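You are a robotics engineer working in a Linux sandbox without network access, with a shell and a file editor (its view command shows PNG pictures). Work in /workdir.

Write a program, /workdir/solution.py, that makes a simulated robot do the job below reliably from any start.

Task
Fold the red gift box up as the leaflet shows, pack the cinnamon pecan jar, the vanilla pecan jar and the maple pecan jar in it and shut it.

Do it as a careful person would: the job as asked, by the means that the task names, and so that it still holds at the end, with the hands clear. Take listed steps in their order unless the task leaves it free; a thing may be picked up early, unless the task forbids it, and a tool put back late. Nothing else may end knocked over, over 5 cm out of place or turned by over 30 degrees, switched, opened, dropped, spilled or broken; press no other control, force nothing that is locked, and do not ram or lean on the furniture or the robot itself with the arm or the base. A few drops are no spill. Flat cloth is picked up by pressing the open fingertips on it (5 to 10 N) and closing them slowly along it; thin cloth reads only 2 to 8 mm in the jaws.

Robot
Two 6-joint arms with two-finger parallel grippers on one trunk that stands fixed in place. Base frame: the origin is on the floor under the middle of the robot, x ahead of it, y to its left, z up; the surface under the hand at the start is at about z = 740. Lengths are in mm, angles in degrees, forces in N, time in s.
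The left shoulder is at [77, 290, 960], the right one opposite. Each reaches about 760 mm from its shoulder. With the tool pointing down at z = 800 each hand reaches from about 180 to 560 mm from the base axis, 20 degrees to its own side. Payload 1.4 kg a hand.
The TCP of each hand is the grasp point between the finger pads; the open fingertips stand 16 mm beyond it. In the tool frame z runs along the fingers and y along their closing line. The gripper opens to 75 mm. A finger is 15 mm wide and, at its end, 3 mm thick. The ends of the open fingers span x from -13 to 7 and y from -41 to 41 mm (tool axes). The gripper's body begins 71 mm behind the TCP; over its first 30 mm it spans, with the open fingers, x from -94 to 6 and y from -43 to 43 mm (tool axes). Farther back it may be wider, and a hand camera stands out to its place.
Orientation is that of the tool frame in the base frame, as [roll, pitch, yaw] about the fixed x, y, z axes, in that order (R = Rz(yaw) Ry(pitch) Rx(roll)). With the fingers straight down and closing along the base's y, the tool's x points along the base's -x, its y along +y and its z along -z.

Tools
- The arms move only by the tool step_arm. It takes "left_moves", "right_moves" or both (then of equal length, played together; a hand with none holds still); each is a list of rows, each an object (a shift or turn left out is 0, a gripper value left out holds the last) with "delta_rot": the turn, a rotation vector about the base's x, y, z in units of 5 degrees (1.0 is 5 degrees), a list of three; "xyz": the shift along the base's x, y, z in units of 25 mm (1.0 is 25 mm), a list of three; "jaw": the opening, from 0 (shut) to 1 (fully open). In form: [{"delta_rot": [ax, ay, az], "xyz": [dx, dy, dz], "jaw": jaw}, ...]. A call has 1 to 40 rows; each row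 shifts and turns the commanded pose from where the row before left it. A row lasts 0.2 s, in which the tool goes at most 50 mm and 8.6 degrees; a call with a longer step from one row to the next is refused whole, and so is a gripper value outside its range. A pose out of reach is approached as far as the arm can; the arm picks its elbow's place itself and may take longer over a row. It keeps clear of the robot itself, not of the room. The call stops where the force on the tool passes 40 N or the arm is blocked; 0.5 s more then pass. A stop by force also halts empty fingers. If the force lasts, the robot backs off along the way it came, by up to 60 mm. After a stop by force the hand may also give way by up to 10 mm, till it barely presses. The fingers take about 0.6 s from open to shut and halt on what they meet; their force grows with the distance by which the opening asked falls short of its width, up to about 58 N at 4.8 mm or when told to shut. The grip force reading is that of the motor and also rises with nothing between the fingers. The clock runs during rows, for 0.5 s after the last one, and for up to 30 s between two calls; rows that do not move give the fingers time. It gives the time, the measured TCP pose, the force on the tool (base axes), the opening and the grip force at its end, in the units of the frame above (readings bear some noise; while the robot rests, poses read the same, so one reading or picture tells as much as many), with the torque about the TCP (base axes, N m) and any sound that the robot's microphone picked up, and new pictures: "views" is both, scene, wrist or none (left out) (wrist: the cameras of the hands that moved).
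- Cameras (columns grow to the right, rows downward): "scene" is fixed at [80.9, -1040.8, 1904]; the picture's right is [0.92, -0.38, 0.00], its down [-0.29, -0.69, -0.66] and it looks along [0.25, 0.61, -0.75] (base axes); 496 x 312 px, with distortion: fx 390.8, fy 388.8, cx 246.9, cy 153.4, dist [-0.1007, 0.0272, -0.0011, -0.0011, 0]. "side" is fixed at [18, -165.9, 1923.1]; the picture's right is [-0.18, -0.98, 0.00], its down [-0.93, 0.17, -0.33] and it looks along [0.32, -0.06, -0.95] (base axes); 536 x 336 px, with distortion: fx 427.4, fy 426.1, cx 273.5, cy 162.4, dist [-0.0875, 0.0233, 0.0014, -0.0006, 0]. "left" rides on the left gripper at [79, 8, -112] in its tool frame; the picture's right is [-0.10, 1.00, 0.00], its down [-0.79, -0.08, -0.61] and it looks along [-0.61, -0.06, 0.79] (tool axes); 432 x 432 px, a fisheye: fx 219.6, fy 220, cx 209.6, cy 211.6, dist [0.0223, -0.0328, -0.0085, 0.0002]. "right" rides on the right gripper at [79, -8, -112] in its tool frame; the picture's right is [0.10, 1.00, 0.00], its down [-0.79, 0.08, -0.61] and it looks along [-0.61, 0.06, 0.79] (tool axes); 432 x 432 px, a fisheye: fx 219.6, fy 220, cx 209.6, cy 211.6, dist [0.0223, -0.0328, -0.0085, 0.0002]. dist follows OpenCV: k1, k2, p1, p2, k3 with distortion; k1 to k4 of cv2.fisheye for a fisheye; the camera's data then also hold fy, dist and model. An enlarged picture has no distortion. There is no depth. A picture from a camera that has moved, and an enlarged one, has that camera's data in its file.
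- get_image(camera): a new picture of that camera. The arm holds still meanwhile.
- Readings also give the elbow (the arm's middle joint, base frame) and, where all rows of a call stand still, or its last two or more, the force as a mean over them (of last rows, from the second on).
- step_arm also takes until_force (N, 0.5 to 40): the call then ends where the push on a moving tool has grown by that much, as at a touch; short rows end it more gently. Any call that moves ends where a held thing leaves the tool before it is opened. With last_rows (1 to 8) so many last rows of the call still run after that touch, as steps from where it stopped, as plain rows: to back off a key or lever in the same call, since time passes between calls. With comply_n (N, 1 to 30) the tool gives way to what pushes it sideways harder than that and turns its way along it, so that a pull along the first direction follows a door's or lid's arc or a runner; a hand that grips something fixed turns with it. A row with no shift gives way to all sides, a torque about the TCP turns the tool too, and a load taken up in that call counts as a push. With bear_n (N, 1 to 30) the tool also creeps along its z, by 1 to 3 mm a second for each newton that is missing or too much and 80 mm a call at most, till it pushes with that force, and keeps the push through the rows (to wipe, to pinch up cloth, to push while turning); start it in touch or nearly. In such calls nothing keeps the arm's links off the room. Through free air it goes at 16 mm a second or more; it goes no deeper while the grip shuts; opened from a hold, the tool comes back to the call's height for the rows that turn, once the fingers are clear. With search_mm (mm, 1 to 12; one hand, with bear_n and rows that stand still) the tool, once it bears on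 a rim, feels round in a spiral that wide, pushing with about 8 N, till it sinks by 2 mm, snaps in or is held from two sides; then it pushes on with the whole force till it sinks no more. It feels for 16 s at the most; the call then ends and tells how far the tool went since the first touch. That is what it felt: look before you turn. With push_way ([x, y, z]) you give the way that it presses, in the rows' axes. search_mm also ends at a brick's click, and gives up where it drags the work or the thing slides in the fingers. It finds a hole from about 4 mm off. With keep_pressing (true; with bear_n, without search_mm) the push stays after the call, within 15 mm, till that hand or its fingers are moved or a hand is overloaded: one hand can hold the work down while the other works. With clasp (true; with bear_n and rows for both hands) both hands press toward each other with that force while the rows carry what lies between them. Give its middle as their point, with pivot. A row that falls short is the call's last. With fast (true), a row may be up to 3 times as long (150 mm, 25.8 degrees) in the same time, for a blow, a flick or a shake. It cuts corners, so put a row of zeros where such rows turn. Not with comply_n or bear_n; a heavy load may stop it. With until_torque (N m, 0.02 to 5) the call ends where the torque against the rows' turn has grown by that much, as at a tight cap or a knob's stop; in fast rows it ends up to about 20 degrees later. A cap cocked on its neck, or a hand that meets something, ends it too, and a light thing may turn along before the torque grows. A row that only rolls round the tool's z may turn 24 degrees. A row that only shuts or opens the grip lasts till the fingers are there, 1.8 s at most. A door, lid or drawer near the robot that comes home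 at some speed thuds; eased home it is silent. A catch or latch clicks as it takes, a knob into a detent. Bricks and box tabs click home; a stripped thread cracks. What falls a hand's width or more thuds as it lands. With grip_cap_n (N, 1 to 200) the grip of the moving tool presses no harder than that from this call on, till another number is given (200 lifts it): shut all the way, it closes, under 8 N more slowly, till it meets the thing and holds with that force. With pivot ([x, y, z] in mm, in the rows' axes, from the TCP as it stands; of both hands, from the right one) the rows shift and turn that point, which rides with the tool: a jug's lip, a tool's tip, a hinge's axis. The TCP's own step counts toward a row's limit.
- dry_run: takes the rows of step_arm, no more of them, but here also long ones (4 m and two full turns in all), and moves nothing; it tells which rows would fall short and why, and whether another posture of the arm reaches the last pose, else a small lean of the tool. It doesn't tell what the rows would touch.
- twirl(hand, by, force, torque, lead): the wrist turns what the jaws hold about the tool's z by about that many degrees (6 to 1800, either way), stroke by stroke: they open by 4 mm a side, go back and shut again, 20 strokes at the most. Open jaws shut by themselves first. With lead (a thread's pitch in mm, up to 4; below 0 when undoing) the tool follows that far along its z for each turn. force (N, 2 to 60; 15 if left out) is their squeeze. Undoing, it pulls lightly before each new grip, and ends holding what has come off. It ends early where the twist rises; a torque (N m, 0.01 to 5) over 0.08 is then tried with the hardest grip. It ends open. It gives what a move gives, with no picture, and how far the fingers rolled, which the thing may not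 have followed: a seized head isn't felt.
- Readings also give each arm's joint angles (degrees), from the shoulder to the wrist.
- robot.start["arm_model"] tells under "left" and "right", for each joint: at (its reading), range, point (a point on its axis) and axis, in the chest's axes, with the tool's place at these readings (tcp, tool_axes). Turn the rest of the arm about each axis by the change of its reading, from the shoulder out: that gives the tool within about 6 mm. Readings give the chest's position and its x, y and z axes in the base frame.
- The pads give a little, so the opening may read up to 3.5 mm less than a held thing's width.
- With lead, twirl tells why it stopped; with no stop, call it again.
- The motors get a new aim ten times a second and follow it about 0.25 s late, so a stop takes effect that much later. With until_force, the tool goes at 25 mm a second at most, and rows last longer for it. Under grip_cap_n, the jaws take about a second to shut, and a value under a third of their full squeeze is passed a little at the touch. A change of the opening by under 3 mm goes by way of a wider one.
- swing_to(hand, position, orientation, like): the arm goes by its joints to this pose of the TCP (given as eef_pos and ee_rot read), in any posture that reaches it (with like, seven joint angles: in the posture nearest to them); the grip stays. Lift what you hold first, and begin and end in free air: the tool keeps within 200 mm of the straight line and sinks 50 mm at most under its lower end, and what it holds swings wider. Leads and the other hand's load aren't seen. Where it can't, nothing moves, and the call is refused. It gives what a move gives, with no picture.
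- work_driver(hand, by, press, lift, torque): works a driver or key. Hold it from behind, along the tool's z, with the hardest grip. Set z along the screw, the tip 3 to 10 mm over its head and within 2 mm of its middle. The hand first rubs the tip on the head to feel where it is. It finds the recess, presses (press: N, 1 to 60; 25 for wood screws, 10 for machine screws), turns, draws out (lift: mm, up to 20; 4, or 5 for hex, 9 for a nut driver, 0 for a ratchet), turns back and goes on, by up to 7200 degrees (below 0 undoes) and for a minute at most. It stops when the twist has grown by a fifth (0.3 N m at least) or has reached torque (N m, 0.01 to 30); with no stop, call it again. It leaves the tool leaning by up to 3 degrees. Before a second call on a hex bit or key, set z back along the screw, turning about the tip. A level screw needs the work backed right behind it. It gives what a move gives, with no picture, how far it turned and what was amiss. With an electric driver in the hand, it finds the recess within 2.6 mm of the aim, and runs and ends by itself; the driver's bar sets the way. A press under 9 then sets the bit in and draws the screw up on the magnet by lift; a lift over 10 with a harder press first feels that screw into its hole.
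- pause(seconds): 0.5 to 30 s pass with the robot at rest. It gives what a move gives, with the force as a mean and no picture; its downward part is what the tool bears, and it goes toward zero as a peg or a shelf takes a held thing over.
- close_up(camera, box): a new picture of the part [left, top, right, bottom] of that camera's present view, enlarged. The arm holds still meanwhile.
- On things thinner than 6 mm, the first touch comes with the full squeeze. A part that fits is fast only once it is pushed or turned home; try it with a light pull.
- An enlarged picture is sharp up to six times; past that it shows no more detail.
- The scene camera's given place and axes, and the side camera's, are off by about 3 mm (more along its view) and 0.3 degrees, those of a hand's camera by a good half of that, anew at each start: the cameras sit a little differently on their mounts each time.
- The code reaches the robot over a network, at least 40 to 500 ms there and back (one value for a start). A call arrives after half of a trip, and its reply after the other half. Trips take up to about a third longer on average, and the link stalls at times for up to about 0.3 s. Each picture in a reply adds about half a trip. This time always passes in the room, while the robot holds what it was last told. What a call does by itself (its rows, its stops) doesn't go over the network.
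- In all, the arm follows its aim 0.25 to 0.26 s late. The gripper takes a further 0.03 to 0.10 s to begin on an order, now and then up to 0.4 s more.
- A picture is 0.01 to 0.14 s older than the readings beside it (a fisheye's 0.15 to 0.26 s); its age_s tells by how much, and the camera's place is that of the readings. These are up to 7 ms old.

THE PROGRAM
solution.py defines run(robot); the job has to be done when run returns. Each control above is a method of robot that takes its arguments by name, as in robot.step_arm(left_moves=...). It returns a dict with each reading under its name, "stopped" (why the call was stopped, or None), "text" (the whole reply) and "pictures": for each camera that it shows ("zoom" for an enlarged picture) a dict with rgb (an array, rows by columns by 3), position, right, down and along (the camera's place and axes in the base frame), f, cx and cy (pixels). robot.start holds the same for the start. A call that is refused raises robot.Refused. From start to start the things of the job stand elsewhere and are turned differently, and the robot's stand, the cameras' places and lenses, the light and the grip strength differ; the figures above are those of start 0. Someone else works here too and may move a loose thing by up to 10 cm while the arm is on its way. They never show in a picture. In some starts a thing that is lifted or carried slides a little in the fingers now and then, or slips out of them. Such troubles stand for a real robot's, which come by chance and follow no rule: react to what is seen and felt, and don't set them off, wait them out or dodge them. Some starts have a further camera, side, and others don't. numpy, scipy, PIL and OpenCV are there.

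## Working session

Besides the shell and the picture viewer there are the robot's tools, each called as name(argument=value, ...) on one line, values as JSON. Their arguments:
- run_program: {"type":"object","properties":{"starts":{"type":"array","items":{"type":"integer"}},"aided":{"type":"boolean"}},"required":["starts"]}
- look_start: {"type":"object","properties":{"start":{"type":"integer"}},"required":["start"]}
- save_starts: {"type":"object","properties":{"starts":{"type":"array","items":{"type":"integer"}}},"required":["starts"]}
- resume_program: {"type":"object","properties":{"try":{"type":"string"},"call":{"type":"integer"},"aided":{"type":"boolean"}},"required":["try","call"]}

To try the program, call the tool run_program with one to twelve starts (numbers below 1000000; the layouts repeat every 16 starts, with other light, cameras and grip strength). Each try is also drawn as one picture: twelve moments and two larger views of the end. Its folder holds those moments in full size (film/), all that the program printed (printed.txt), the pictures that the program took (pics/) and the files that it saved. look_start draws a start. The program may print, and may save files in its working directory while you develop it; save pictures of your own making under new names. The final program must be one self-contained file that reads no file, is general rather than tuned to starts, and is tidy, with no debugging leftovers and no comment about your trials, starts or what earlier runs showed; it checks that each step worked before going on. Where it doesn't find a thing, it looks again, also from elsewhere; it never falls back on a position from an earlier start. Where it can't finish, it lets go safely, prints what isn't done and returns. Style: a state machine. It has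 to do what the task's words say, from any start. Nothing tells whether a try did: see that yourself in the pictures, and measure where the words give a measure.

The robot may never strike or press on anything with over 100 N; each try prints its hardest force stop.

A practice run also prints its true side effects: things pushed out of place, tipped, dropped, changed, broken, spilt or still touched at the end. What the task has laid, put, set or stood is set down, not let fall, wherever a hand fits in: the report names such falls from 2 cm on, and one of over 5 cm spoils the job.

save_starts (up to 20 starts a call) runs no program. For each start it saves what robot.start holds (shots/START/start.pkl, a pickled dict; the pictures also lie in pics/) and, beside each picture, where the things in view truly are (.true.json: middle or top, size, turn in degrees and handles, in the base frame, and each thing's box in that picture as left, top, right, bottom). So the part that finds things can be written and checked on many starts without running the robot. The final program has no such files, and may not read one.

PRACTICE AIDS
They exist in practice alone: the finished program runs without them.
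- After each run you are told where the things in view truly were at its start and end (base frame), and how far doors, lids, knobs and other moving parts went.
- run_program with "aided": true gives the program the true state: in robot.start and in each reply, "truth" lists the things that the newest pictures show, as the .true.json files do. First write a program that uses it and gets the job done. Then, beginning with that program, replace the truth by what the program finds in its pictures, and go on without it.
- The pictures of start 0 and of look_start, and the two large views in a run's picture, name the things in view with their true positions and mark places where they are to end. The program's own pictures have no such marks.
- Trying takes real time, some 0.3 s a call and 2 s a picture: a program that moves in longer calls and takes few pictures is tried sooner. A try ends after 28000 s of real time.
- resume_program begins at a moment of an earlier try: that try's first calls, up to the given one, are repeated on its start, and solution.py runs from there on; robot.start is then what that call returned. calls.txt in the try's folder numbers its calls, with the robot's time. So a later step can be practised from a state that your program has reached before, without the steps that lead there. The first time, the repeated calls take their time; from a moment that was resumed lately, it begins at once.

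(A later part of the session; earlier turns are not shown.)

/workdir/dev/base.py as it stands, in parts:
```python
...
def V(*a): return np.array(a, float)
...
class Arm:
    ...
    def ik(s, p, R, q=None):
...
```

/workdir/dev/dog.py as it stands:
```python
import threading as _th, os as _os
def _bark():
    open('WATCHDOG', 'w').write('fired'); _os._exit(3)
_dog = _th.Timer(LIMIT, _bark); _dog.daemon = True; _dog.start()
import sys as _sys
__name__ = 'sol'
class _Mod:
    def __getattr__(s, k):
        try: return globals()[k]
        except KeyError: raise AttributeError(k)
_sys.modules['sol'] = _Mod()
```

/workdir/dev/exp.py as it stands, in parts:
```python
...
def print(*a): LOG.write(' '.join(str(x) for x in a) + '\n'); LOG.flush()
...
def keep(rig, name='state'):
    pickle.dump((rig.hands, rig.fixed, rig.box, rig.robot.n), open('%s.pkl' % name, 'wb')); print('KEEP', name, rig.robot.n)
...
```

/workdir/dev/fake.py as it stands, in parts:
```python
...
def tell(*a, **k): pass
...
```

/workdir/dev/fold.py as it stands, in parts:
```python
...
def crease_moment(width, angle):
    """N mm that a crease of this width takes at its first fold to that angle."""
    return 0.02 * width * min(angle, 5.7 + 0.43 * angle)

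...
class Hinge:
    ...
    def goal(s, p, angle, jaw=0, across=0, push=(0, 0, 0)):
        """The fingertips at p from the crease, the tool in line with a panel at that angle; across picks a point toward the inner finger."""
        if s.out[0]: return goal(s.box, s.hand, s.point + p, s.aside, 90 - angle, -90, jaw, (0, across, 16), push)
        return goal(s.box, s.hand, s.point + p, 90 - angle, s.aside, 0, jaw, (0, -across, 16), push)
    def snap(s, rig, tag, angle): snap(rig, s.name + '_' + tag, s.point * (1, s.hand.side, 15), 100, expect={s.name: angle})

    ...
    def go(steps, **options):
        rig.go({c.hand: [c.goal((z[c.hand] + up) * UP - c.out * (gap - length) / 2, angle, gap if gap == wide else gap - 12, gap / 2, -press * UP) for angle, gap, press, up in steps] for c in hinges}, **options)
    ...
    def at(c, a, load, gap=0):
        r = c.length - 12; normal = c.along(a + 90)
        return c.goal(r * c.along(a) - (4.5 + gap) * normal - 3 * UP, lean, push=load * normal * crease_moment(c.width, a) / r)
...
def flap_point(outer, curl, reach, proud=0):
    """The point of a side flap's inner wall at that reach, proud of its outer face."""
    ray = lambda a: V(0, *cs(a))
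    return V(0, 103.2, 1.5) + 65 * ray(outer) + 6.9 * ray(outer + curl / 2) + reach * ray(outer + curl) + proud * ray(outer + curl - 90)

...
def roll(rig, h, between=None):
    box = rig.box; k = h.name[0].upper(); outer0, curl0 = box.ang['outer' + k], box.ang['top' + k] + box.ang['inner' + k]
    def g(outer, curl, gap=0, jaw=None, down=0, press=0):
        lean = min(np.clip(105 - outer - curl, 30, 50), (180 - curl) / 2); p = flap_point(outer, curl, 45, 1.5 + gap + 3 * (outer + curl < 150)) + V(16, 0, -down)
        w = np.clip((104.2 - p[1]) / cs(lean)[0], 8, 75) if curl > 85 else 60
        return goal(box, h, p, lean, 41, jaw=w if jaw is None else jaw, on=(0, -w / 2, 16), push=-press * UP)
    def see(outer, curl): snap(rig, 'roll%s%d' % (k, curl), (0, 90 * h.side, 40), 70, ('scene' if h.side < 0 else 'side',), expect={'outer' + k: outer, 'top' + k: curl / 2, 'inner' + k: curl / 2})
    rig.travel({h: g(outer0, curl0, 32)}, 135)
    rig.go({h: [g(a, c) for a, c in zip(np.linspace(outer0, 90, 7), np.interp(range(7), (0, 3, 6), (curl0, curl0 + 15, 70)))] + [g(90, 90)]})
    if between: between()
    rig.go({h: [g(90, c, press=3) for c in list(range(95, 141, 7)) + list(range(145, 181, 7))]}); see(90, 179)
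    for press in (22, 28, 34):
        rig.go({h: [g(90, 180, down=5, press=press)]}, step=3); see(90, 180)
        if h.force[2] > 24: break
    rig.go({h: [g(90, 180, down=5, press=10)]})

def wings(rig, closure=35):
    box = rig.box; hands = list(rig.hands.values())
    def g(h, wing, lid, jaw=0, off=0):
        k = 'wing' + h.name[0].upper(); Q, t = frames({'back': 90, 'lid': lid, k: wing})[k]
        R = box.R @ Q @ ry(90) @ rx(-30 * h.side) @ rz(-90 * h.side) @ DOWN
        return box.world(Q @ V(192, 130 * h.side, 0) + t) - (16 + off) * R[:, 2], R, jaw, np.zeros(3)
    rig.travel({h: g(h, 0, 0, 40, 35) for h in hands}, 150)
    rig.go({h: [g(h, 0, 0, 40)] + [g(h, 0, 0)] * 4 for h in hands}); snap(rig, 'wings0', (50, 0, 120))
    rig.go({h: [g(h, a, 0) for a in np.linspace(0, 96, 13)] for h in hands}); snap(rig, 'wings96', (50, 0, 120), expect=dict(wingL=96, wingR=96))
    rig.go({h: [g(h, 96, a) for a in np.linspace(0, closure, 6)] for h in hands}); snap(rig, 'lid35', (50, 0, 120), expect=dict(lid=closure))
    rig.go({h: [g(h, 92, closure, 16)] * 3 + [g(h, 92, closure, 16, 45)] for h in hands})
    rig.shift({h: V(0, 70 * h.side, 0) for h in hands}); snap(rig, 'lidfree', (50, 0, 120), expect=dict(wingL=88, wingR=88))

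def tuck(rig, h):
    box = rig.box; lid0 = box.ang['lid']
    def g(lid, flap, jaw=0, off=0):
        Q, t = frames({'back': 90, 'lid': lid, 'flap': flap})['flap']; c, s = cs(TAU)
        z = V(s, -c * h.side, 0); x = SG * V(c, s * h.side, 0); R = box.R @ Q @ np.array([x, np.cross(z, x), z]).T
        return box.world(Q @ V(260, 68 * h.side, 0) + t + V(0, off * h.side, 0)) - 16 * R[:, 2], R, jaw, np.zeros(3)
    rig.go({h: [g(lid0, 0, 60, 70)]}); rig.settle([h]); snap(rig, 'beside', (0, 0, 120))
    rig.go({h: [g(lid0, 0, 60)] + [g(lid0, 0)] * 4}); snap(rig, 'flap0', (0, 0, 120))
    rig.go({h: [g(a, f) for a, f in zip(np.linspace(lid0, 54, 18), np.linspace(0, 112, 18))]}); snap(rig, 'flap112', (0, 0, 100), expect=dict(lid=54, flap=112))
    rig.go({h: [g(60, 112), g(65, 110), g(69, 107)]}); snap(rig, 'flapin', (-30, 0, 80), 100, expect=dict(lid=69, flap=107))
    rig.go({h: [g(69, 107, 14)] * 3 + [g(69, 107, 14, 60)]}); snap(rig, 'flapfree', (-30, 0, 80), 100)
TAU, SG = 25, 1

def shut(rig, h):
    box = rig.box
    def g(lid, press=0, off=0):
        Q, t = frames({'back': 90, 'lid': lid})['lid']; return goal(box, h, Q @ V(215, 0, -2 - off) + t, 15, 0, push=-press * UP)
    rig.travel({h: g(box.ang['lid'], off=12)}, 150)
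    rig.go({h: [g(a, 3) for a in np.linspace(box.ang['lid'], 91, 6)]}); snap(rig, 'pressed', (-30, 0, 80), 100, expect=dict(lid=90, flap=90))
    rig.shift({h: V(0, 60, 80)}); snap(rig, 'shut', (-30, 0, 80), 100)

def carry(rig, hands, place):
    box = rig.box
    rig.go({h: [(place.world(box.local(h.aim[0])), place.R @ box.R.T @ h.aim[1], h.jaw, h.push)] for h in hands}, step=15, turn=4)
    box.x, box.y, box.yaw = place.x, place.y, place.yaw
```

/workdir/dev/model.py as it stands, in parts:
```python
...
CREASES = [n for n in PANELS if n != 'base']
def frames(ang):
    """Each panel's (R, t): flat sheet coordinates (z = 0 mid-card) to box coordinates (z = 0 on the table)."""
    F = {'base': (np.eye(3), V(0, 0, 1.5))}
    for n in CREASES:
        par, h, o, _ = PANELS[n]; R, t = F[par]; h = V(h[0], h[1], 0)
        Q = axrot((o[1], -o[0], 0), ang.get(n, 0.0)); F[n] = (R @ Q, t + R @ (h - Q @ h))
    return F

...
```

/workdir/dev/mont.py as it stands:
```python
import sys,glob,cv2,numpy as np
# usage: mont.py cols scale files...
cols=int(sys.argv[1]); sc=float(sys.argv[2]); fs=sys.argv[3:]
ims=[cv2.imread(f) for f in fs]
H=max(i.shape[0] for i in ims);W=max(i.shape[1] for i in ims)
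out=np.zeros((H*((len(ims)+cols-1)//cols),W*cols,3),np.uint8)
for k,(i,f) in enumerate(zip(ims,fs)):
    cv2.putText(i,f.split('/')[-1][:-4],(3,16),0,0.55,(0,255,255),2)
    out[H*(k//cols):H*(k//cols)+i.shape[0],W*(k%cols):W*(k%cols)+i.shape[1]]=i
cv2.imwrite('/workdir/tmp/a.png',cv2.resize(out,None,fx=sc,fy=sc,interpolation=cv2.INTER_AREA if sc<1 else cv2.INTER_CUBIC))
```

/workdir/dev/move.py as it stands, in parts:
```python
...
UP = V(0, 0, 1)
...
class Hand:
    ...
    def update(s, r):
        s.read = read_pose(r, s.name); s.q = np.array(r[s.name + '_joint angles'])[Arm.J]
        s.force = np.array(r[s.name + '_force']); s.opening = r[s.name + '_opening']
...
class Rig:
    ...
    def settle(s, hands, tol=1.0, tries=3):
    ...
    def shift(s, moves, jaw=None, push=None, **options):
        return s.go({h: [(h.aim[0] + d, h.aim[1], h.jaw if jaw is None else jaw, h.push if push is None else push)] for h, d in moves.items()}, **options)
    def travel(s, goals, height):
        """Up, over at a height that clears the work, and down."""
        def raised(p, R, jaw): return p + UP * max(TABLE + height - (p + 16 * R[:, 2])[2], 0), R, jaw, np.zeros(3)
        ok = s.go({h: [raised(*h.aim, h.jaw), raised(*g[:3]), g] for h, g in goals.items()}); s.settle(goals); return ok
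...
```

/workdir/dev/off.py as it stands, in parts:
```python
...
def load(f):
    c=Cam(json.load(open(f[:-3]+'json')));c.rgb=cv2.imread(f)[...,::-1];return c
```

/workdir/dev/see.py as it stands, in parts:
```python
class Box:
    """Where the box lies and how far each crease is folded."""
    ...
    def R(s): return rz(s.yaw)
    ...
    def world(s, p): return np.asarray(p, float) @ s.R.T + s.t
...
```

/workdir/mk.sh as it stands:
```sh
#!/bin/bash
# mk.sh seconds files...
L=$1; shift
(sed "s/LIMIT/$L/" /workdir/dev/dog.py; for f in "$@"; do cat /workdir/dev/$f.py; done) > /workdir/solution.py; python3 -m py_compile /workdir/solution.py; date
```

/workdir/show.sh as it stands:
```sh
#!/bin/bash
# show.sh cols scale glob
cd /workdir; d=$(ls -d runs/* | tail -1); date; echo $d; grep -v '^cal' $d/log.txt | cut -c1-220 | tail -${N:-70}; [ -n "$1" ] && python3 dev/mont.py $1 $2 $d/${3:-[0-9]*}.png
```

```bash
cd /workdir && cat > tmp/r.py <<'E'
exec(open('/workdir/dev/base.py').read()); exec(open('/workdir/dev/model.py').read()); exec(open('/workdir/dev/see.py').read())
s=pickle.load(open('/workdir/shots/9/start.pkl','rb')); arm=Arm(s['arm_model']['right'],s['chest position'])
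np.set_printoptions(precision=0,suppress=True,linewidth=200)
def cs(a): return np.cos(np.radians(a)), np.sin(np.radians(a))
def g(box,lid,flap,TAU,SG):
    Q,t=frames({'back':90,'lid':lid,'flap':flap})['flap']; c,s=cs(TAU); side=-1
    z=V(s,-c*side,0); x=SG*V(c,s*side,0); R=box.R@Q@np.array([x,np.cross(z,x),z]).T
    return box.world(Q@V(260,68*side,0)+t)-16*R[:,2],R
path=list(zip(np.linspace(32,54,8),np.linspace(0,112,8)))+[(69,107)]
rng=np.random.default_rng(0)
for pose in [(440,0,0),(440,100,0),(440,0,-25),(440,80,-25),(480,0,-45),(440,80,-45)]:
  for TAU in (20,):
    for SG in (1,-1):
      box=Box(*pose); best=None
      for k in range(6):
        q=arm.at.copy() if k==0 else rng.uniform(arm.range[:,0],arm.range[:,1])*V(.2,.5,1,1,1,1); Q=[]; m=0
        for a,f in path[::-1]:
            q,e=arm.ik(*g(box,a,f,TAU,SG),q); Q.append(q); m=max(m,e)
            if m>100: break
        if best is None or m<best[0]-.1: best=(m,np.array(Q))
      print(pose,TAU,SG,round(best[0]),best[1].min(0),best[1].max(0))
E
python3 tmp/r.py
```

```text
(440, 0, 0) 20 1 262 [ 10.  31.  30.  -4.   8. -73.] [ 13.  80. 124.  88.  23. -56.]
(440, 0, 0) 20 -1 130 [ 7. 44. 81. -7. 13. 90.] [  8.  66. 123.  88.  21. 112.]
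(440, 100, 0) 20 1 100 [ 22.  36.  74. -88.   2. -31.] [ 27.  85. 121.  14.  32. 118.]
(440, 100, 0) 20 -1 108 [ 23.  47. 120. -40.  26. 118.] [ 23.  52. 123. -27.  29. 118.]
(440, 0, -25) 20 1 104 [ 12.  21. 131. -88.  17. -13.] [ 25.  60. 151. -46.  51. 118.]
(440, 0, -25) 20 -1 164 [ 19.  56. 151. -88.  46. 118.] [ 19.  56. 151. -88.  46. 118.]
(440, 80, -25) 20 1 118 [ 24.  27. 124. -88.  29.  -6.] [ 38.  66. 142. -51.  63. 118.]
(440, 80, -25) 20 -1 193 [ 34.  57. 142. -86.  60. 118.] [ 34.  57. 142. -86.  60. 118.]
(480, 0, -45) 20 1 125 [ 18.  23. 140. -88.  43.   1.] [ 36.  56. 148. -60.  80. 115.]
(480, 0, -45) 20 -1 226 [ 29.  63. 150. -88.  66. 118.] [ 29.  63. 150. -88.  66. 118.]
(440, 80, -45) 20 1 127 [ 34.  26. 140. -88.  59.   6.] [ 52.  55. 143. -59.  96. 112.]
(440, 80, -45) 20 -1 194 [  58.   58.  143.  -88.  102. -118.] [  58.   58.  143.  -88.  102. -118.]
```

```bash
cd /workdir && python3 - <<'E'
s=open('dev/fold.py').read()
a=s.index('def tuck(rig, h'); b=s.index('def carry(')
s=s[:a]+'''def tuck(rig, h):
    box = rig.box; lid0 = box.ang['lid']
    def spots(lid, flap, off=0):
        F = frames({'back': 90, 'lid': lid, 'flap': flap})
        return F['flap'][0] @ V(272, 0, -1.5 - off) + F['flap'][1], F['lid'][0] @ V(191, 0, -1.5) + F['lid'][1]
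    def g(lid, flap, off=0):
        B, A = spots(lid, flap, off + 2 * (flap < 40)); w = min(np.linalg.norm(A - B), 70)
        back = np.degrees(np.arctan2((A - B)[2], (A - B)[0])) if flap > 95 else 15
        c, s = cs(90 - lid - flap); load = crease_moment(175, flap) / 40 * np.interp(flap, (95, 110), (1, 0))
        return goal(box, h, B, 0, back, -90, w, (0, -w / 2, 16), -load * V(s, 0, c))
    def press(lid, jaw, force): return goal(box, h, spots(lid, 90)[1], 0, 5, -90, jaw, (0, jaw / 2, 16), -force * UP)
    def see(tag, lid, flap): snap(rig, tag, (-20, -60, 90), 90, expect=dict(lid=lid, flap=flap))
    rig.travel({h: g(lid0, 0, 15)}, 225)
    rig.go({h: [g(a, f) for a, f in zip(np.linspace(lid0, 48, 6), np.linspace(0, 45, 6))]}); see('flap45', 48, 45)
    rig.go({h: [g(a, f) for a, f in zip(np.linspace(48, 52, 6), np.linspace(53, 95, 6))]}); see('flap95', 52, 95)
    rig.go({h: [g(52, f) for f in (100, 105, 110, 115, 115)]}); see('flap115', 52, 115)
    rig.go({h: [g(a, 115) for a in (56, 60, 64, 68)]}); see('flapin', 68, 115)
    rig.go({h: [press(68, 75, 2)] * 2}); see('flapfree', 68, 105)
    rig.go({h: [press(a, 75, 4) for a in (74, 80, 86, 91)]}); see('pressed', 90, 90)
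    rig.shift({h: V(0, 60 * h.side, 80)}, push=0 * UP); see('shut', 90, 90)

def pack(rig, h, xy, slot):
    box = rig.box; turn = np.degrees(np.arctan2(xy[1] - 300 * h.side, xy[0] - 60)); spot = Box(xy[0], xy[1], turn)
    def g(z, jaw): return goal(spot, h, (0, 0, z), 0, 28, 0, jaw, (0, 0, 0))
    def p(z, jaw): return goal(box, h, (-5, slot * h.side, z), 28, 0, -90, jaw, (0, 0, 0))
    rig.travel({h: g(75, 75)}, 110); rig.go({h: [g(27, 75)]}); rig.settle([h]); rig.go({h: [g(27, 0)]}, grip_cap_n=30); tell(rig, 'jar', box)
    rig.travel({h: p(105, 0)}, 95); rig.go({h: [p(30, 0)]}, step=15); tell(rig, 'set', box)
    rig.go({h: [p(30, 57)] * 3 + [p(110, 57)]}, grip_cap_n=200); snap(rig, 'packed', (0, 0, 40), 100, ('side',))

'''+s[b:]
s=s.replace("V(192, 130 * h.side, 0)","V(196, 133 * h.side, 0)")
open('dev/fold.py','w').write(s)
E
cat > dev/e10.py <<'E'
SAVED = None
def trial(rig, box, L, R):
    box.ang.update({k: 90 for k in CREASES}); box.ang.update(lid=0, flap=0, wingL=0, wingR=0)
    rig.go({h: [goal(box, h, (-80, 230, 130), 0, 10)] for h in (L, R)})
    pack(rig, L, (518, 240), -55); pack(rig, L, (604, 217), 0); rig.go({L: [goal(box, L, (-80, 230, 130), 0, 10)]}); pack(rig, R, (300, -300), 55)
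    rig.go({R: [goal(box, R, (-80, 230, 130), 0, 10)]})
    wings(rig); rig.go({R: [goal(box, R, (-80, 230, 130), 0, 10)]})
    tuck(rig, L)
E
./mk.sh 600 base model see move exp fold e10; python3 dev/fake.py 430 0 0
```

```text
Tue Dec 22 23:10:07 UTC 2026
packed         t=15  | 
packed         t=28  | 
packed         t=44 beam=0(rcamera) | 
wings0         t=53  | l:finger-wingL 0 z1..16, r:finger-wingR 0 z1..16
wings96        t=58  | l:finger-flap 2 z-48..-48, l:finger-wingL 0 z1..16, r:finger-flap 2 z-48..-48, r:finger-wingR 0 z1..16
lid35          t=60  | l:finger-flap 2 z-48..-48, l:finger-wingL 0 z1..16, r:finger-flap 2 z-48..-48, r:finger-wingR 0 z1..16
lidfree        t=63  | 
TROUBLE the left hand cannot reach [445.   0. 980.   0. -15. -90.] [ 45.2  58.3  18.1  88.  100.6 -45.9]
trouble        t=66  | 
```

```bash
cd /workdir && sed -i 's/if flap > 95 else 15/if flap > 95 else 21/; s/rig.travel({h: g(lid0, 0, 15)}, 225)/p, R, jaw, push = g(lid0, 0, 15); rig.go({h: [(p + box.R @ V(0, 150 * h.side, 0), R, jaw, push), (p, R, jaw, push)]}); rig.settle([h])/' dev/fold.py && ./mk.sh 600 base model see move exp fold e10; python3 dev/fake.py 430 0 0 | tail -n +7;  python3 dev/fake.py 410 0 0 | tail -n +4
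```

```text
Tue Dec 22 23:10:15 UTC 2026
lidfree        t=63  | 
flap45         t=72  | l:finger-flap 0 z13..16
flap95         t=74  | l:finger-flap 0 z13..16
flap115        t=76  | l:finger-lid 0 z13..16, l:finger-flap 0 z13..16
flapin         t=78  | l:finger-front 4 z9..9, l:finger-lid 0 z13..16, l:finger-flap 0 z13..16
flapfree       t=79  | l:finger-lid 0 z13..16
pressed        t=81  | l:finger-lid 0 z13..16
shut           t=82  | 
wings0         t=53  | l:finger-wingL 0 z1..16, r:finger-wingR 0 z1..16
wings96        t=59  | l:finger-flap 2 z-48..-48, l:finger-wingL 0 z1..16, r:finger-flap 2 z-48..-48, r:finger-wingR 0 z1..16
lid35          t=61  | l:finger-flap 2 z-48..-48, l:finger-wingL 0 z1..16, r:finger-flap 2 z-48..-48, r:finger-wingR 0 z1..16
lidfree        t=64 beam=9(rcamera) | 
flap45         t=72 beam=9(lcamera) | l:finger-flap 0 z13..16
flap95         t=74  | l:finger-flap 0 z13..16
flap115        t=76  | l:finger-lid 0 z13..16, l:finger-flap 0 z13..16
flapin         t=78  | l:finger-front 4 z9..9, l:finger-lid 0 z13..16, l:finger-flap 0 z13..16
flapfree       t=80  | l:finger-lid 0 z13..16
pressed        t=81  | l:finger-lid 0 z13..16
shut           t=83  | 
```

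```bash
cd /workdir && sed -i 's/def pack(rig, h, xy, slot):/def pack(rig, h, xy, slot, turn):/; s/ turn = np.degrees(np.arctan2(xy\[1\] - 300 \* h.side, xy\[0\] - 60));//; s/rig.shift({h: V(0, 70 \* h.side, 0) for h in hands})/rig.shift({h: V(0, 70 * h.side, 20) for h in hands})/' dev/fold.py && cat > dev/e9.py <<'E'
SAVED = '039_start9/moved'
def trial(rig, box, L, R):
    rig.travel({R: goal(box, R, (2, 100, 26), 0, 30, 0, 24)}, 85)
    rig.shift({R: 0 * UP}, jaw=0, grip_cap_n=10)
    rig.shift({R: -12 * UP}, push=-12 * UP, step=2)
    rig.shift({R: 0 * UP}, push=-4 * UP, grip_cap_n=200)
    rig.shift({L: 0 * UP}, jaw=25); rig.shift({L: 70 * UP + V(-50, 0, 0)})
    roll(rig, L)
    rig.shift({R: 0 * UP}, jaw=25, push=0 * UP); rig.shift({R: 80 * UP + V(-40, 0, 0)}); snap(rig, 'rfree', (0, -90, 40), 70)
    roll(rig, R)
    rig.shift({L: 0 * UP, R: 0 * UP}, jaw=8, push=0 * UP); carry(rig, [L, R], Box(430, 0, 0))
    rig.shift({L: 0 * UP, R: 0 * UP}, jaw=30); rig.shift({h: V(-30, 0, 80) for h in (L, R)})
    park = lambda *hs: rig.go({h: [goal(box, h, (-80, 230, 130), 0, 10)] for h in hs})
    park(L, R); snap(rig, 'open'); keep(rig, 'open')
    pack(rig, L, (518, 240), -55, -40); pack(rig, L, (604, 217), 0, -20); park(L); pack(rig, R, (251, -379), -55, 80); park(R); snap(rig, 'full'); keep(rig, 'full')
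    wings(rig); park(R); keep(rig, 'wings')
    tuck(rig, L)
E
./mk.sh 1200 base model see move exp fold e9
```

```text
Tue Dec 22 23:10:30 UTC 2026
```

resume_program(try="039_start9", call=258, aided=true)

```text
start 9: the program ran to its end; ended at 462 s after 28 calls; force stops 1, the hardest at 40 N; side effects: gift box left side is still touched; gift box left inner is still touched; gift box left roll is still touched; picture: runs/044_start9/film.png
truly, at the start (base frame, mm): red gift box middle [388.0, 30.0, 741.0], turned -82.0 degrees; cinnamon pecan jar middle [518.0, 240.0, 761.0], turned -59.0 degrees; red gift box inside top [392.0, 31.0, 743.0], turned -82.0 degrees; vanilla pecan jar middle [604.0, 217.0, 761.0], turned 11.0 degrees; maple pecan jar middle [361.0, -273.0, 761.0], turned -90.0 degrees; red gift box right front ear middle [319.0, -106.0, 741.0], turned to -0.0 degrees (shut 90.0, open 0.0); red gift box right outer wall middle [407.0, -104.0, 741.0], turned to -0.0 degrees (shut 90.0, open 0.0); red gift box front wall middle [300.0, 18.0, 741.0], turned to 0.0 degrees (shut 90.0, open 0.0); red gift box right wall top middle [412.0, -140.0, 741.0], turned to 0.0 degrees (shut 90.0, open 0.0); red gift box right inner wall middle [417.0, -175.0, 741.0], turned to 0.0 degrees (shut 90.0, open 0.0); red gift box right back ear middle [492.0, -81.0, 741.0], turned to 0.0 degrees (shut 90.0, open 0.0); large flame ring middle [355.0, 380.0, 749.0], turned -81.0 degrees; red gift box back wall middle [476.0, 43.0, 741.0], turned to -0.0 degrees (shut 90.0, open 0.0); red gift box left front ear middle [284.0, 142.0, 741.0], turned to -0.0 degrees (shut 90.0, open 0.0); red gift box left outer wall middle [369.0,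 165.0, 741.0], turned to -0.0 degrees (shut 90.0, open 0.0); red gift box right lid wing middle [579.0, -60.0, 741.0], turned to 0.0 degrees (shut 90.0, open 0.0)
truly, at the end (base frame, mm): red gift box middle [392.0, 0.0, 742.0], turned -93.0 degrees; cinnamon pecan jar middle [518.0, 240.0, 761.0], turned -59.0 degrees; red gift box inside top [396.0, 0.0, 743.0], turned -93.0 degrees; vanilla pecan jar middle [604.0, 217.0, 761.0], turned 11.0 degrees; maple pecan jar middle [251.0, -379.0, 761.0], turned -88.0 degrees; red gift box left outer wall middle [398.0, 104.0, 774.0], turned to 89.6 degrees (shut 90.0, open 0.0); red gift box left inner wall middle [398.0, 97.0, 775.0], turned to 92.0 degrees (shut 90.0, open 0.0); red gift box left front ear middle [367.0, 102.0, 773.0], turned to 89.5 degrees (shut 90.0, open 0.0); red gift box left back ear middle [433.0, 98.0, 775.0], turned to 89.5 degrees (shut 90.0, open 0.0); red gift box left wall top middle [398.0, 100.0, 807.0], turned to 88.4 degrees (shut 90.0, open 0.0); red gift box right inner wall middle [381.0, -187.0, 801.0], turned to 14.0 degrees (shut 90.0, open 0.0); red gift box right wall top middle [382.0, -162.0, 777.0], turned to -0.4 degrees (shut 90.0, open 0.0); red gift box front wall middle [336.0, 4.0, 774.0], turned to 89.6 degrees (shut 90.0, open 0.0); red gift box back wall middle [452.0, -3.0, 774.0], turned to 83.9 degrees (shut 90.0, open 0.0); red gift box right outer wall middle [384.0, -131.0, 758.0], turned to 30.7 degrees (shut 90.0, open 0.0); red gift box left lid wing middle [469.0, 112.0, 861.0], turned to 0.2 degrees (shut 90.0, open 0.0)
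truly, parts that move: red gift box right front ear turns from 90 (shut) to 0 (open) degrees: -0 at the start, -0 to 89.4 on the way, 86.2 at the end; red gift box right outer wall turns from 90 (shut) to 0 (open) degrees: -0 at the start, -0 to 39.2 on the way, 30.7 at the end; red gift box front wall turns from 90 (shut) to 0 (open) degrees: 0 at the start, 0 to 89.6 on the way, 89.6 at the end; red gift box right wall top turns from 90 (shut) to 0 (open) degrees: 0 at the start, -0.5 to 0 on the way, -0.4 at the end; red gift box right inner wall turns from 90 (shut) to 0 (open) degrees: 0 at the start, 0 to 14 on the way, 14 at the end; red gift box right back ear turns from 90 (shut) to 0 (open) degrees: 0 at the start, 0 to 90.1 on the way, 89.4 at the end; red gift box back wall turns from 90 (shut) to 0 (open) degrees: -0 at the start, -0 to 91 on the way, 83.9 at the end; red gift box left front ear turns from 90 (shut) to 0 (open) degrees: -0 at the start, -0 to 90 on the way, 89.5 at the end
```

```bash
cd /workdir && ./show.sh 5 0.7
```

```text
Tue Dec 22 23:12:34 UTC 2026
runs/044_start9
   > 271 stopped in row 13 (left hand): the held thing left the tool
   rollL179 | l 12,98,20 e -4,-1,-2 F 0,-1,0 o8 | r 2,-98,13 e 0,2,-1 F -1,1,1 o2
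# 273 rollL179 t 445.8 box 393 1 742 -2 0 bearL=90 bearR=89 fearL=90 fearR=89 innerL=120 innerR=13 outerL=90 outerR=39 topL=57
   > 274 heard: click, click
   > 274 stopped in row 3 (left hand): the held thing left the tool
   rollL180 | l 6,101,8 e -10,2,-9 F 5,-5,23 o9 | r 4,-97,14 e 0,2,0 F -1,0,1 o2
# 276 rollL180 t 449.5 box 393 1 742 -3 0 bearL=89 bearR=89 fearL=89 fearR=89 front=89 innerL=96 innerR=13 outerL=89 outerR=39 topL=83
   rollL180 | l 1,103,4 e -15,3,-13 F 5,-4,23 o9 | r 5,-97,14 e 0,2,0 F 0,0,0 o2
# 278 rollL180 t 451.0 box 393 1 742 -3 0 bearL=89 bearR=89 fearL=89 fearR=89 front=89 innerL=96 innerR=13 outerL=89 outerR=39 topL=84
   rollL180 | l -1,103,3 e -17,3,-14 F 10,-7,27 o9 | r 5,-97,14 e 0,2,0 F -1,0,2 o2
# 280 rollL180 t 452.5 box 393 2 742 -3 0 bearL=89 bearR=89 fearL=89 fearR=89 front=89 innerL=95 innerR=13 outerL=89 outerR=39 topL=84
   rfree | l 9,97,11 e -7,-2,-5 F 1,-1,16 o9 | r -27,-95,98 e 7,7,4 F 2,0,-1 o25
# 284 rfree t 457.4 box 391 1 742 -4 0 bearL=89 bearR=89 fearL=89 fearR=86 innerL=92 innerR=14 outerL=89 outerR=30 topL=88
   > 285 stopped in row 12 (right hand): the force on the tool passed its limit at 40 N (the readings are from after the stop)
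TROUBLE stopped in row 12 (right hand): the force on the tool passed its limit at 40 N (the readings are from after the stop); the commanded pose is now the measured one
   trouble | l 12,97,14 e -4,-4,-3 F 0,0,2 o9 | r 24,-235,30 e 0,0,0 F 0,0,-1 o59
# 286 trouble t 461.5 box 392 0 742 -3 0 back=83 bearL=89 fearL=89 front=89 innerL=92 innerR=14 outerL=89 outerR=30 topL=88
KEEP trouble 286
```

View /workdir/tmp/a.png

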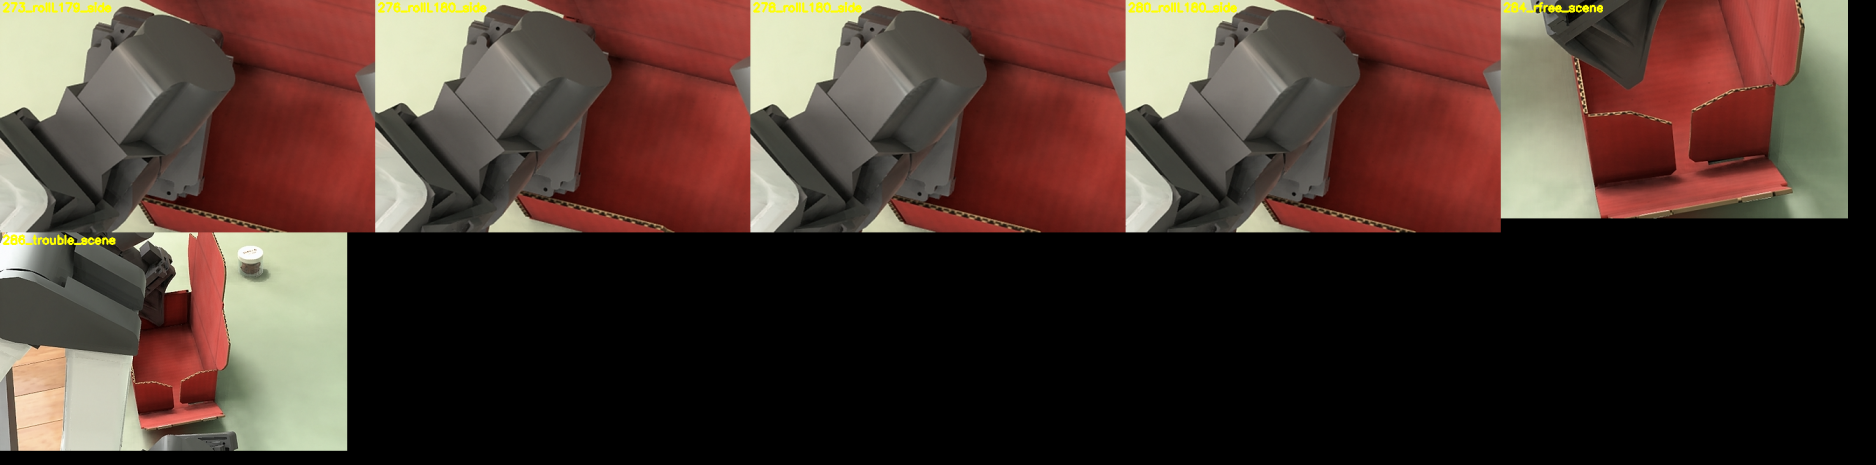

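```bash
cd /workdir && python3 - <<'E'
s=open('dev/fold.py').read()
s=s.replace("p = flap_point(outer, curl, 45, 1.5 + gap + 3 * (outer + curl < 150)) + V(16, 0, -down)","p = flap_point(outer, curl, 45, 1.5 + 3 * (outer + curl < 150)) + V(20, gap, -down)")
s=s.replace("if curl > 85 else 60","if curl > 85 else np.interp(outer + curl, (70, 140), (0, 60))")
s=s.replace("lean, 41, jaw=w if jaw is None else jaw, on=(0, -w / 2, 16), push=-press * UP)","lean, 43, jaw=w if jaw is None else jaw, on=(0, -w / 2, 16), push=-.55 * press * UP)")
s=s.replace("down=5, press","down=4, press")
s=s.replace("frames({'back': 90,","frames({'back': box.ang['back'],")
s=s.replace("(100, 105, 110, 115, 115)]}); see('flap115', 52, 115)","(100, 104, 108, 108)]}); see('flap108', 52, 108)").replace("g(a, 115) for a in (56, 60, 64, 68)]}); see('flapin', 68, 115)","g(a, 108) for a in (58, 64, 69, 74)]}); see('flapin', 74, 108)").replace("press(68, 75, 2)","press(74, 75, 2)").replace("(74, 80, 86, 91)","(80, 86, 92, 97)").replace("(95, 110), (1, 0)","(95, 106), (1, 0)").replace("closure=35","closure=41")
open('dev/fold.py','w').write(s)
s=open('dev/e9.py').read()
s=s.replace("rig.shift({R: 0 * UP}, jaw=25, push=0 * UP); rig.shift({R: 80 * UP + V(-40, 0, 0)})","rig.shift({R: 0 * UP}, jaw=10, push=0 * UP); rig.shift({R: 80 * UP + V(-20, 0, 0)})").replace("snap(rig, 'open')","snap(rig, 'open', expect=dict(back=84))")
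open('dev/e9.py','w').write(s)
E
./mk.sh 1200 base model see move exp fold e9
```

```text
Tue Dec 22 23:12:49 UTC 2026
```

resume_program(try="039_start9", call=258, aided=true)

```text
start 9: the program ran to its end; ended at 520 s after 65 calls; force stops 0; side effects: gift jar vanilla is still touched; gift box flap is still touched; gift box left dust is still touched; picture: runs/045_start9/film.png
truly, at the start (base frame, mm): red gift box middle [388.0, 30.0, 741.0], turned -82.0 degrees; cinnamon pecan jar middle [518.0, 240.0, 761.0], turned -59.0 degrees; red gift box inside top [392.0, 31.0, 743.0], turned -82.0 degrees; vanilla pecan jar middle [604.0, 217.0, 761.0], turned 11.0 degrees; maple pecan jar middle [361.0, -273.0, 761.0], turned -90.0 degrees; red gift box right front ear middle [319.0, -106.0, 741.0], turned to -0.0 degrees (shut 90.0, open 0.0); red gift box right outer wall middle [407.0, -104.0, 741.0], turned to -0.0 degrees (shut 90.0, open 0.0); red gift box front wall middle [300.0, 18.0, 741.0], turned to 0.0 degrees (shut 90.0, open 0.0); red gift box right wall top middle [412.0, -140.0, 741.0], turned to 0.0 degrees (shut 90.0, open 0.0); red gift box right inner wall middle [417.0, -175.0, 741.0], turned to 0.0 degrees (shut 90.0, open 0.0); red gift box right back ear middle [492.0, -81.0, 741.0], turned to 0.0 degrees (shut 90.0, open 0.0); large flame ring middle [355.0, 380.0, 749.0], turned -81.0 degrees; red gift box back wall middle [476.0, 43.0, 741.0], turned to -0.0 degrees (shut 90.0, open 0.0); red gift box left front ear middle [284.0, 142.0, 741.0], turned to -0.0 degrees (shut 90.0, open 0.0); red gift box left outer wall middle [369.0, 165.0, 741.0], turned to -0.0 degrees (shut 90.0, open 0.0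); red gift box right lid wing middle [579.0, -60.0, 741.0], turned to 0.0 degrees (shut 90.0, open 0.0)
truly, at the end (base frame, mm): red gift box middle [300.0, -336.0, 758.0], turned -74.0 degrees; cinnamon pecan jar middle [434.0, -55.0, 761.0], turned -110.0 degrees; red gift box inside top [304.0, -335.0, 759.0], turned -74.0 degrees; vanilla pecan jar middle [343.0, -145.0, 832.0], turned -53.0 degrees; maple pecan jar middle [264.0, -471.0, 761.0], turned -134.0 degrees; red gift box left lid wing middle [368.0, -197.0, 851.0], turned to 2.7 degrees (shut 90.0, open 0.0); red gift box left wall top middle [292.0, -235.0, 821.0], turned to 79.1 degrees (shut 90.0, open 0.0); red gift box lid middle [401.0, -308.0, 850.0], turned to -0.8 degrees (shut 90.0, open 0.0); red gift box left back ear middle [316.0, -228.0, 780.0], turned to 89.5 degrees (shut 90.0, open 0.0); red gift box left inner wall middle [284.0, -241.0, 791.0], turned to 100.2 degrees (shut 90.0, open 0.0); red gift box left outer wall middle [282.0, -234.0, 790.0], turned to 89.6 degrees (shut 90.0, open 0.0); red gift box tuck flap middle [436.0, -298.0, 926.0], turned to -1.8 degrees (shut 90.0, open 0.0); red gift box left front ear middle [252.0, -246.0, 799.0], turned to 89.5 degrees (shut 90.0, open 0.0); red gift box back wall middle [365.0, -318.0, 771.0], turned to 83.1 degrees (shut 90.0, open 0.0); red gift box front wall middle [256.0, -349.0, 807.0], turned to 87.3 degrees (shut 90.0, open 0.0); red gift box right wall top middle [347.0, -428.0, 821.0], turned to 81.2 degrees (shut 90.0, open 0.0)
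truly, parts that move: red gift box right front ear turns from 90 (shut) to 0 (open) degrees: -0 at the start, -0 to 90 on the way, 89.5 at the end; red gift box right outer wall turns from 90 (shut) to 0 (open) degrees: -0 at the start, -0 to 90.4 on the way, 89.6 at the end; red gift box front wall turns from 90 (shut) to 0 (open) degrees: 0 at the start, 0 to 88 on the way, 87.3 at the end; red gift box right wall top turns from 90 (shut) to 0 (open) degrees: 0 at the start, -0.5 to 82.4 on the way, 81.2 at the end; red gift box right inner wall turns from 90 (shut) to 0 (open) degrees: 0 at the start, 0 to 106.9 on the way, 98.1 at the end; red gift box right back ear turns from 90 (shut) to 0 (open) degrees: 0 at the start, 0 to 90.6 on the way, 89.6 at the end; red gift box back wall turns from 90 (shut) to 0 (open) degrees: -0 at the start, -0 to 91.2 on the way, 83.1 at the end; red gift box left front ear turns from 90 (shut) to 0 (open) degrees: -0 at the start, -0 to 90 on the way, 89.5 at the end
```

```bash
cd /workdir && ./show.sh 5 0.7
```

```text
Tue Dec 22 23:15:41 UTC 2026
runs/045_start9
   > 270 stopped in row 13 (left hand): the held thing left the tool
   rollL179 | l 20,97,22 e 0,-2,0 F 0,-1,2 o9 | r 2,-98,14 e 0,2,0 F -1,0,1 o1
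# 272 rollL179 t 444.0 box 393 1 742 -2 0 bearL=90 bearR=89 fearL=90 fearR=89 innerL=121 innerR=13 outerL=90 outerR=39 topL=57
   > 273 stopped in row 2 (left hand): the held thing left the tool
   rollL180 | l 18,97,16 e -2,-2,-2 F 5,-2,11 o9 | r 4,-97,14 e 0,2,0 F 0,1,0 o1
# 275 rollL180 t 447.4 box 394 1 742 -2 0 bearL=89 bearR=89 fearL=89 fearR=89 innerL=107 innerR=13 outerL=89 outerR=39 topL=72
   rollL180 | l 15,100,14 e -5,0,-4 F 3,-3,12 o9 | r 3,-97,14 e 0,2,0 F 0,0,0 o1
# 277 rollL180 t 448.9 box 393 1 742 -2 0 bearL=89 bearR=89 fearL=89 fearR=89 innerL=106 innerR=13 outerL=89 outerR=39 topL=73
   rollL180 | l 14,100,12 e -6,0,-5 F 2,-1,16 o9 | r 4,-97,14 e 0,2,0 F 0,0,0 o1
# 279 rollL180 t 450.4 box 393 1 742 -2 0 bearL=89 bearR=89 fearL=89 fearR=89 innerL=100 innerR=13 outerL=89 outerR=39 topL=79
   > 280 heard: click, click
   rfree | l 19,97,17 e -1,-3,-1 F 2,-1,7 o9 | r -8,-93,97 e 8,7,3 F 1,-1,-2 o9
# 283 rfree t 455.1 box 393 1 742 -2 0 bearL=89 bearR=89 fearL=89 fearR=86 innerL=100 innerR=14 outerL=89 outerR=35 topL=80
   > 288 stopped in row 13 (right hand): the held thing left the tool
   rollR179 | l 20,97,18 e 0,-2,0 F 0,-1,0 o9 | r 19,-97,22 e -1,2,0 F 0,1,6 o9
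# 290 rollR179 t 469.8 box 393 2 741 -2 0 bearL=89 bearR=89 fearL=89 fearR=89 innerL=99 innerR=106 outerL=89 outerR=89 topL=80 topR=74
   > 291 heard: click, click
   rollR180 | l 20,96,18 e 0,-3,0 F 0,0,1 o9 | r 12,-99,14 e -8,1,-3 F 0,1,18 o9
# 292 rollR180 t 471.6 box 392 1 742 -2 0 back=83 bearL=89 bearR=89 fearL=89 fearR=89 innerL=99 innerR=99 outerL=89 outerR=89 topL=80 topR=81
   rollR180 | l 21,97,18 e 0,-3,0 F 0,0,1 o9 | r 10,-100,12 e -10,0,-6 F 1,2,17 o9
# 294 rollR180 t 473.1 box 392 1 741 -2 0 back=83 bearL=89 bearR=89 fearL=89 fearR=89 innerL=99 innerR=98 outerL=89 outerR=89 topL=80 topR=81
   rollR180 | l 21,97,18 e 0,-3,0 F -1,0,0 o9 | r 9,-100,11 e -11,-1,-6 F 3,3,21 o9
# 296 rollR180 t 474.6 box 392 1 741 -2 0 back=83 bearL=89 bearR=89 fearL=89 fearR=89 innerL=99 innerR=98 outerL=89 outerR=89 topL=80 topR=82
   open | l -68,223,138 e 12,-7,8 F -3,1,-1 o0 | r -82,-231,129 e -2,-1,-1 F -2,-1,0 o0
# 303 open t 484.0 box 437 -2 741 -1 0 bearL=89 fearL=89 fearR=89 innerL=100 innerR=98 outerL=89 outerR=89 topL=79 topR=81
KEEP open 303
   jar | l 83,239,13 e 1,0,0 F 0,0,2 o47 | r -84,-231,129 e -1,-1,-1 F -1,0,0 o0
   set | l 1,-66,20 e 6,-3,4 F -1,0,0 o47
   packed | l -4,-63,96 e 1,0,0 F 0,0,-2 o57
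# 316 packed t 505.1 box 304 -217 753 -6 11 back=83 bearL=89 bearR=89 front=87 innerR=98 topL=79 topR=81
   jar | l 262,461,13 e 2,0,0 F -1,0,3 o47
   > 322 left hand out of reach, approached as far as the arm can: row 17 (row 17: the arm would meet the other arm; short by 14.0 mm and 2.0 degrees)
TROUBLE out of reach
   trouble | l 34,67,92 e -10,-14,-3 F -1,0,-1 o47 | r 44,-10,129 e -3,-2,-1 F -1,0,2 o0
# 323 trouble t 518.9 box 300 -336 758 16 18 back=83 bearL=89 fearL=89 flap=-1 front=87 innerL=100 outerL=89 topL=79 topR=81 wingL=2
KEEP trouble 323
```

View /workdir/tmp/a.png

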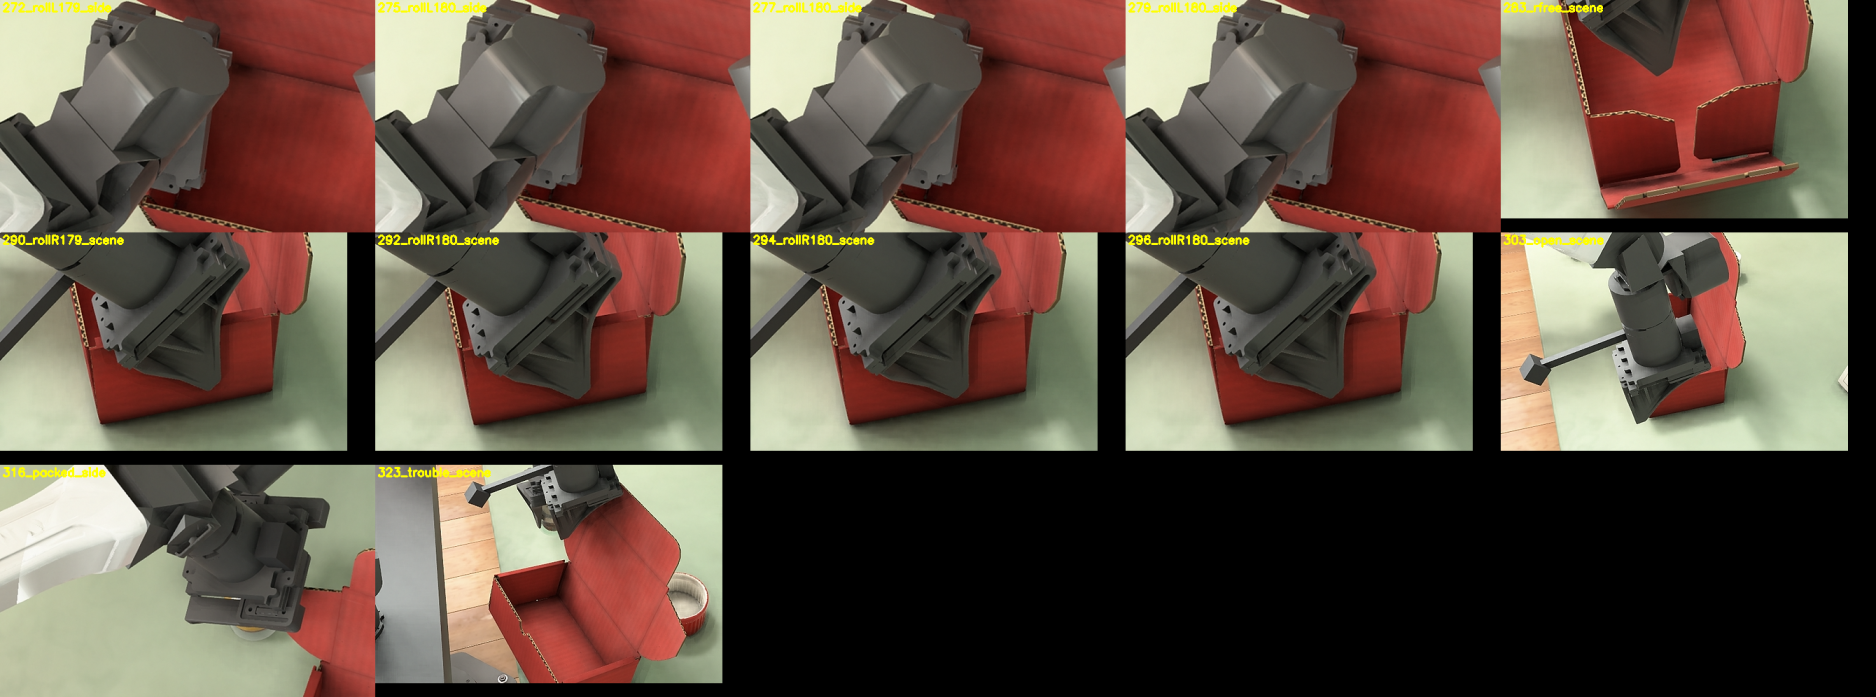

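```bash
cd /workdir && python3 - <<'E'
s=open('dev/fold.py').read()
s=s.replace("    rig.travel({h: g(75, 75)}, 110)","    def gate(jaw): return goal(box, h, (-20, 250, 105), 28, 0, -90, jaw, (0, 0, 0))\n    rig.go({h: [gate(75)]}); rig.travel({h: g(75, 75)}, 95)")
s=s.replace("rig.travel({h: p(105, 0)}, 95)","rig.go({h: [g(105, 0), gate(0), p(105, 0)]}); rig.settle([h])").replace("(-5, slot * h.side, z)","(2, slot * h.side, z)")
open('dev/fold.py','w').write(s)
E
cat > dev/e9.py <<'E'
SAVED = '045_start9/open'
def trial(rig, box, L, R):
    park = lambda *hs: rig.go({h: [goal(box, h, (-80, 260, 130), 10, 10)] for h in hs})
    pack(rig, L, (518, 240), -55, -40); pack(rig, L, (604, 217), 0, -20); park(L); pack(rig, R, (251, -379), -55, 80); park(R); snap(rig, 'full'); keep(rig, 'full')
    wings(rig); park(R); keep(rig, 'wings')
    tuck(rig, L)
E
./mk.sh 1200 base model see move exp fold e9
```

```text
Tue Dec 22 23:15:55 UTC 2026
```

resume_program(try="045_start9", call=303, aided=true)

```text
start 9: the program ran to its end; ended at 566 s after 45 calls; force stops 0; side effects: none; picture: runs/046_start9/film.png
truly, at the start (base frame, mm): red gift box middle [388.0, 30.0, 741.0], turned -82.0 degrees; cinnamon pecan jar middle [518.0, 240.0, 761.0], turned -59.0 degrees; red gift box inside top [392.0, 31.0, 743.0], turned -82.0 degrees; vanilla pecan jar middle [604.0, 217.0, 761.0], turned 11.0 degrees; maple pecan jar middle [361.0, -273.0, 761.0], turned -90.0 degrees; red gift box right front ear middle [319.0, -106.0, 741.0], turned to -0.0 degrees (shut 90.0, open 0.0); red gift box right outer wall middle [407.0, -104.0, 741.0], turned to -0.0 degrees (shut 90.0, open 0.0); red gift box front wall middle [300.0, 18.0, 741.0], turned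 to 0.0 degrees (shut 90.0, open 0.0); red gift box right wall top middle [412.0, -140.0, 741.0], turned to 0.0 degrees (shut 90.0, open 0.0); red gift box right inner wall middle [417.0, -175.0, 741.0], turned to 0.0 degrees (shut 90.0, open 0.0); red gift box right back ear middle [492.0, -81.0, 741.0], turned to 0.0 degrees (shut 90.0, open 0.0); large flame ring middle [355.0, 380.0, 749.0], turned -81.0 degrees; red gift box back wall middle [476.0, 43.0, 741.0], turned to -0.0 degrees (shut 90.0, open 0.0); red gift box left front ear middle [284.0, 142.0, 741.0], turned to -0.0 degrees (shut 90.0, open 0.0); red gift box left outer wall middle [369.0, 165.0, 741.0], turned to -0.0 degrees (shut 90.0, open 0.0); red gift box right lid wing middle [579.0, -60.0, 741.0], turned to 0.0 degrees (shut 90.0, open 0.0)
truly, at the end (base frame, mm): red gift box middle [437.0, -3.0, 741.0], turned -91.0 degrees; cinnamon pecan jar middle [434.0, -73.0, 764.0], turned -116.0 degrees; red gift box inside top [441.0, -3.0, 743.0], turned -91.0 degrees; vanilla pecan jar middle [429.0, 29.0, 764.0], turned -57.0 degrees; maple pecan jar middle [452.0, -23.0, 767.0], turned -18.0 degrees; large flame ring middle [355.0, 380.0, 749.0], turned -81.0 degrees; red gift box left wall top middle [438.0, 98.0, 807.0], turned to 79.1 degrees (shut 90.0, open 0.0); red gift box right wall top middle [436.0, -103.0, 807.0], turned to 80.8 degrees (shut 90.0, open 0.0); ramekin middle [495.0, -320.0, 763.0], turned -86.0 degrees; red gift box left front ear middle [405.0, 98.0, 774.0], turned to 89.5 degrees (shut 90.0, open 0.0); red gift box right front ear middle [403.0, -102.0, 774.0], turned to 89.5 degrees (shut 90.0, open 0.0); red gift box left outer wall middle [438.0, 101.0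, 774.0], turned to 89.6 degrees (shut 90.0, open 0.0); red gift box right outer wall middle [436.0, -106.0, 774.0], turned to 89.6 degrees (shut 90.0, open 0.0); red gift box left lid wing middle [511.0, 112.0, 860.0], turned to -1.3 degrees (shut 90.0, open 0.0); red gift box right lid wing middle [507.0, -120.0, 861.0], turned to 1.2 degrees (shut 90.0, open 0.0); red gift box left inner wall middle [438.0, 94.0, 776.0], turned to 100.1 degrees (shut 90.0, open 0.0)
truly, parts that move: red gift box right front ear turns from 90 (shut) to 0 (open) degrees: -0 at the start, -0 to 90 on the way, 89.5 at the end; red gift box right outer wall turns from 90 (shut) to 0 (open) degrees: -0 at the start, -0 to 90.4 on the way, 89.6 at the end; red gift box front wall turns from 90 (shut) to 0 (open) degrees: 0 at the start, 0 to 88 on the way, 87.4 at the end; red gift box right wall top turns from 90 (shut) to 0 (open) degrees: 0 at the start, -0.5 to 82.4 on the way, 80.8 at the end; red gift box right inner wall turns from 90 (shut) to 0 (open) degrees: 0 at the start, 0 to 106.9 on the way, 98.5 at the end; red gift box right back ear turns from 90 (shut) to 0 (open) degrees: 0 at the start, 0 to 90.6 on the way, 89.7 at the end; red gift box back wall turns from 90 (shut) to 0 (open) degrees: -0 at the start, -0 to 91.2 on the way, 83.1 at the end; red gift box left front ear turns from 90 (shut) to 0 (open) degrees: -0 at the start, -0 to 90 on the way, 89.5 at the end
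```

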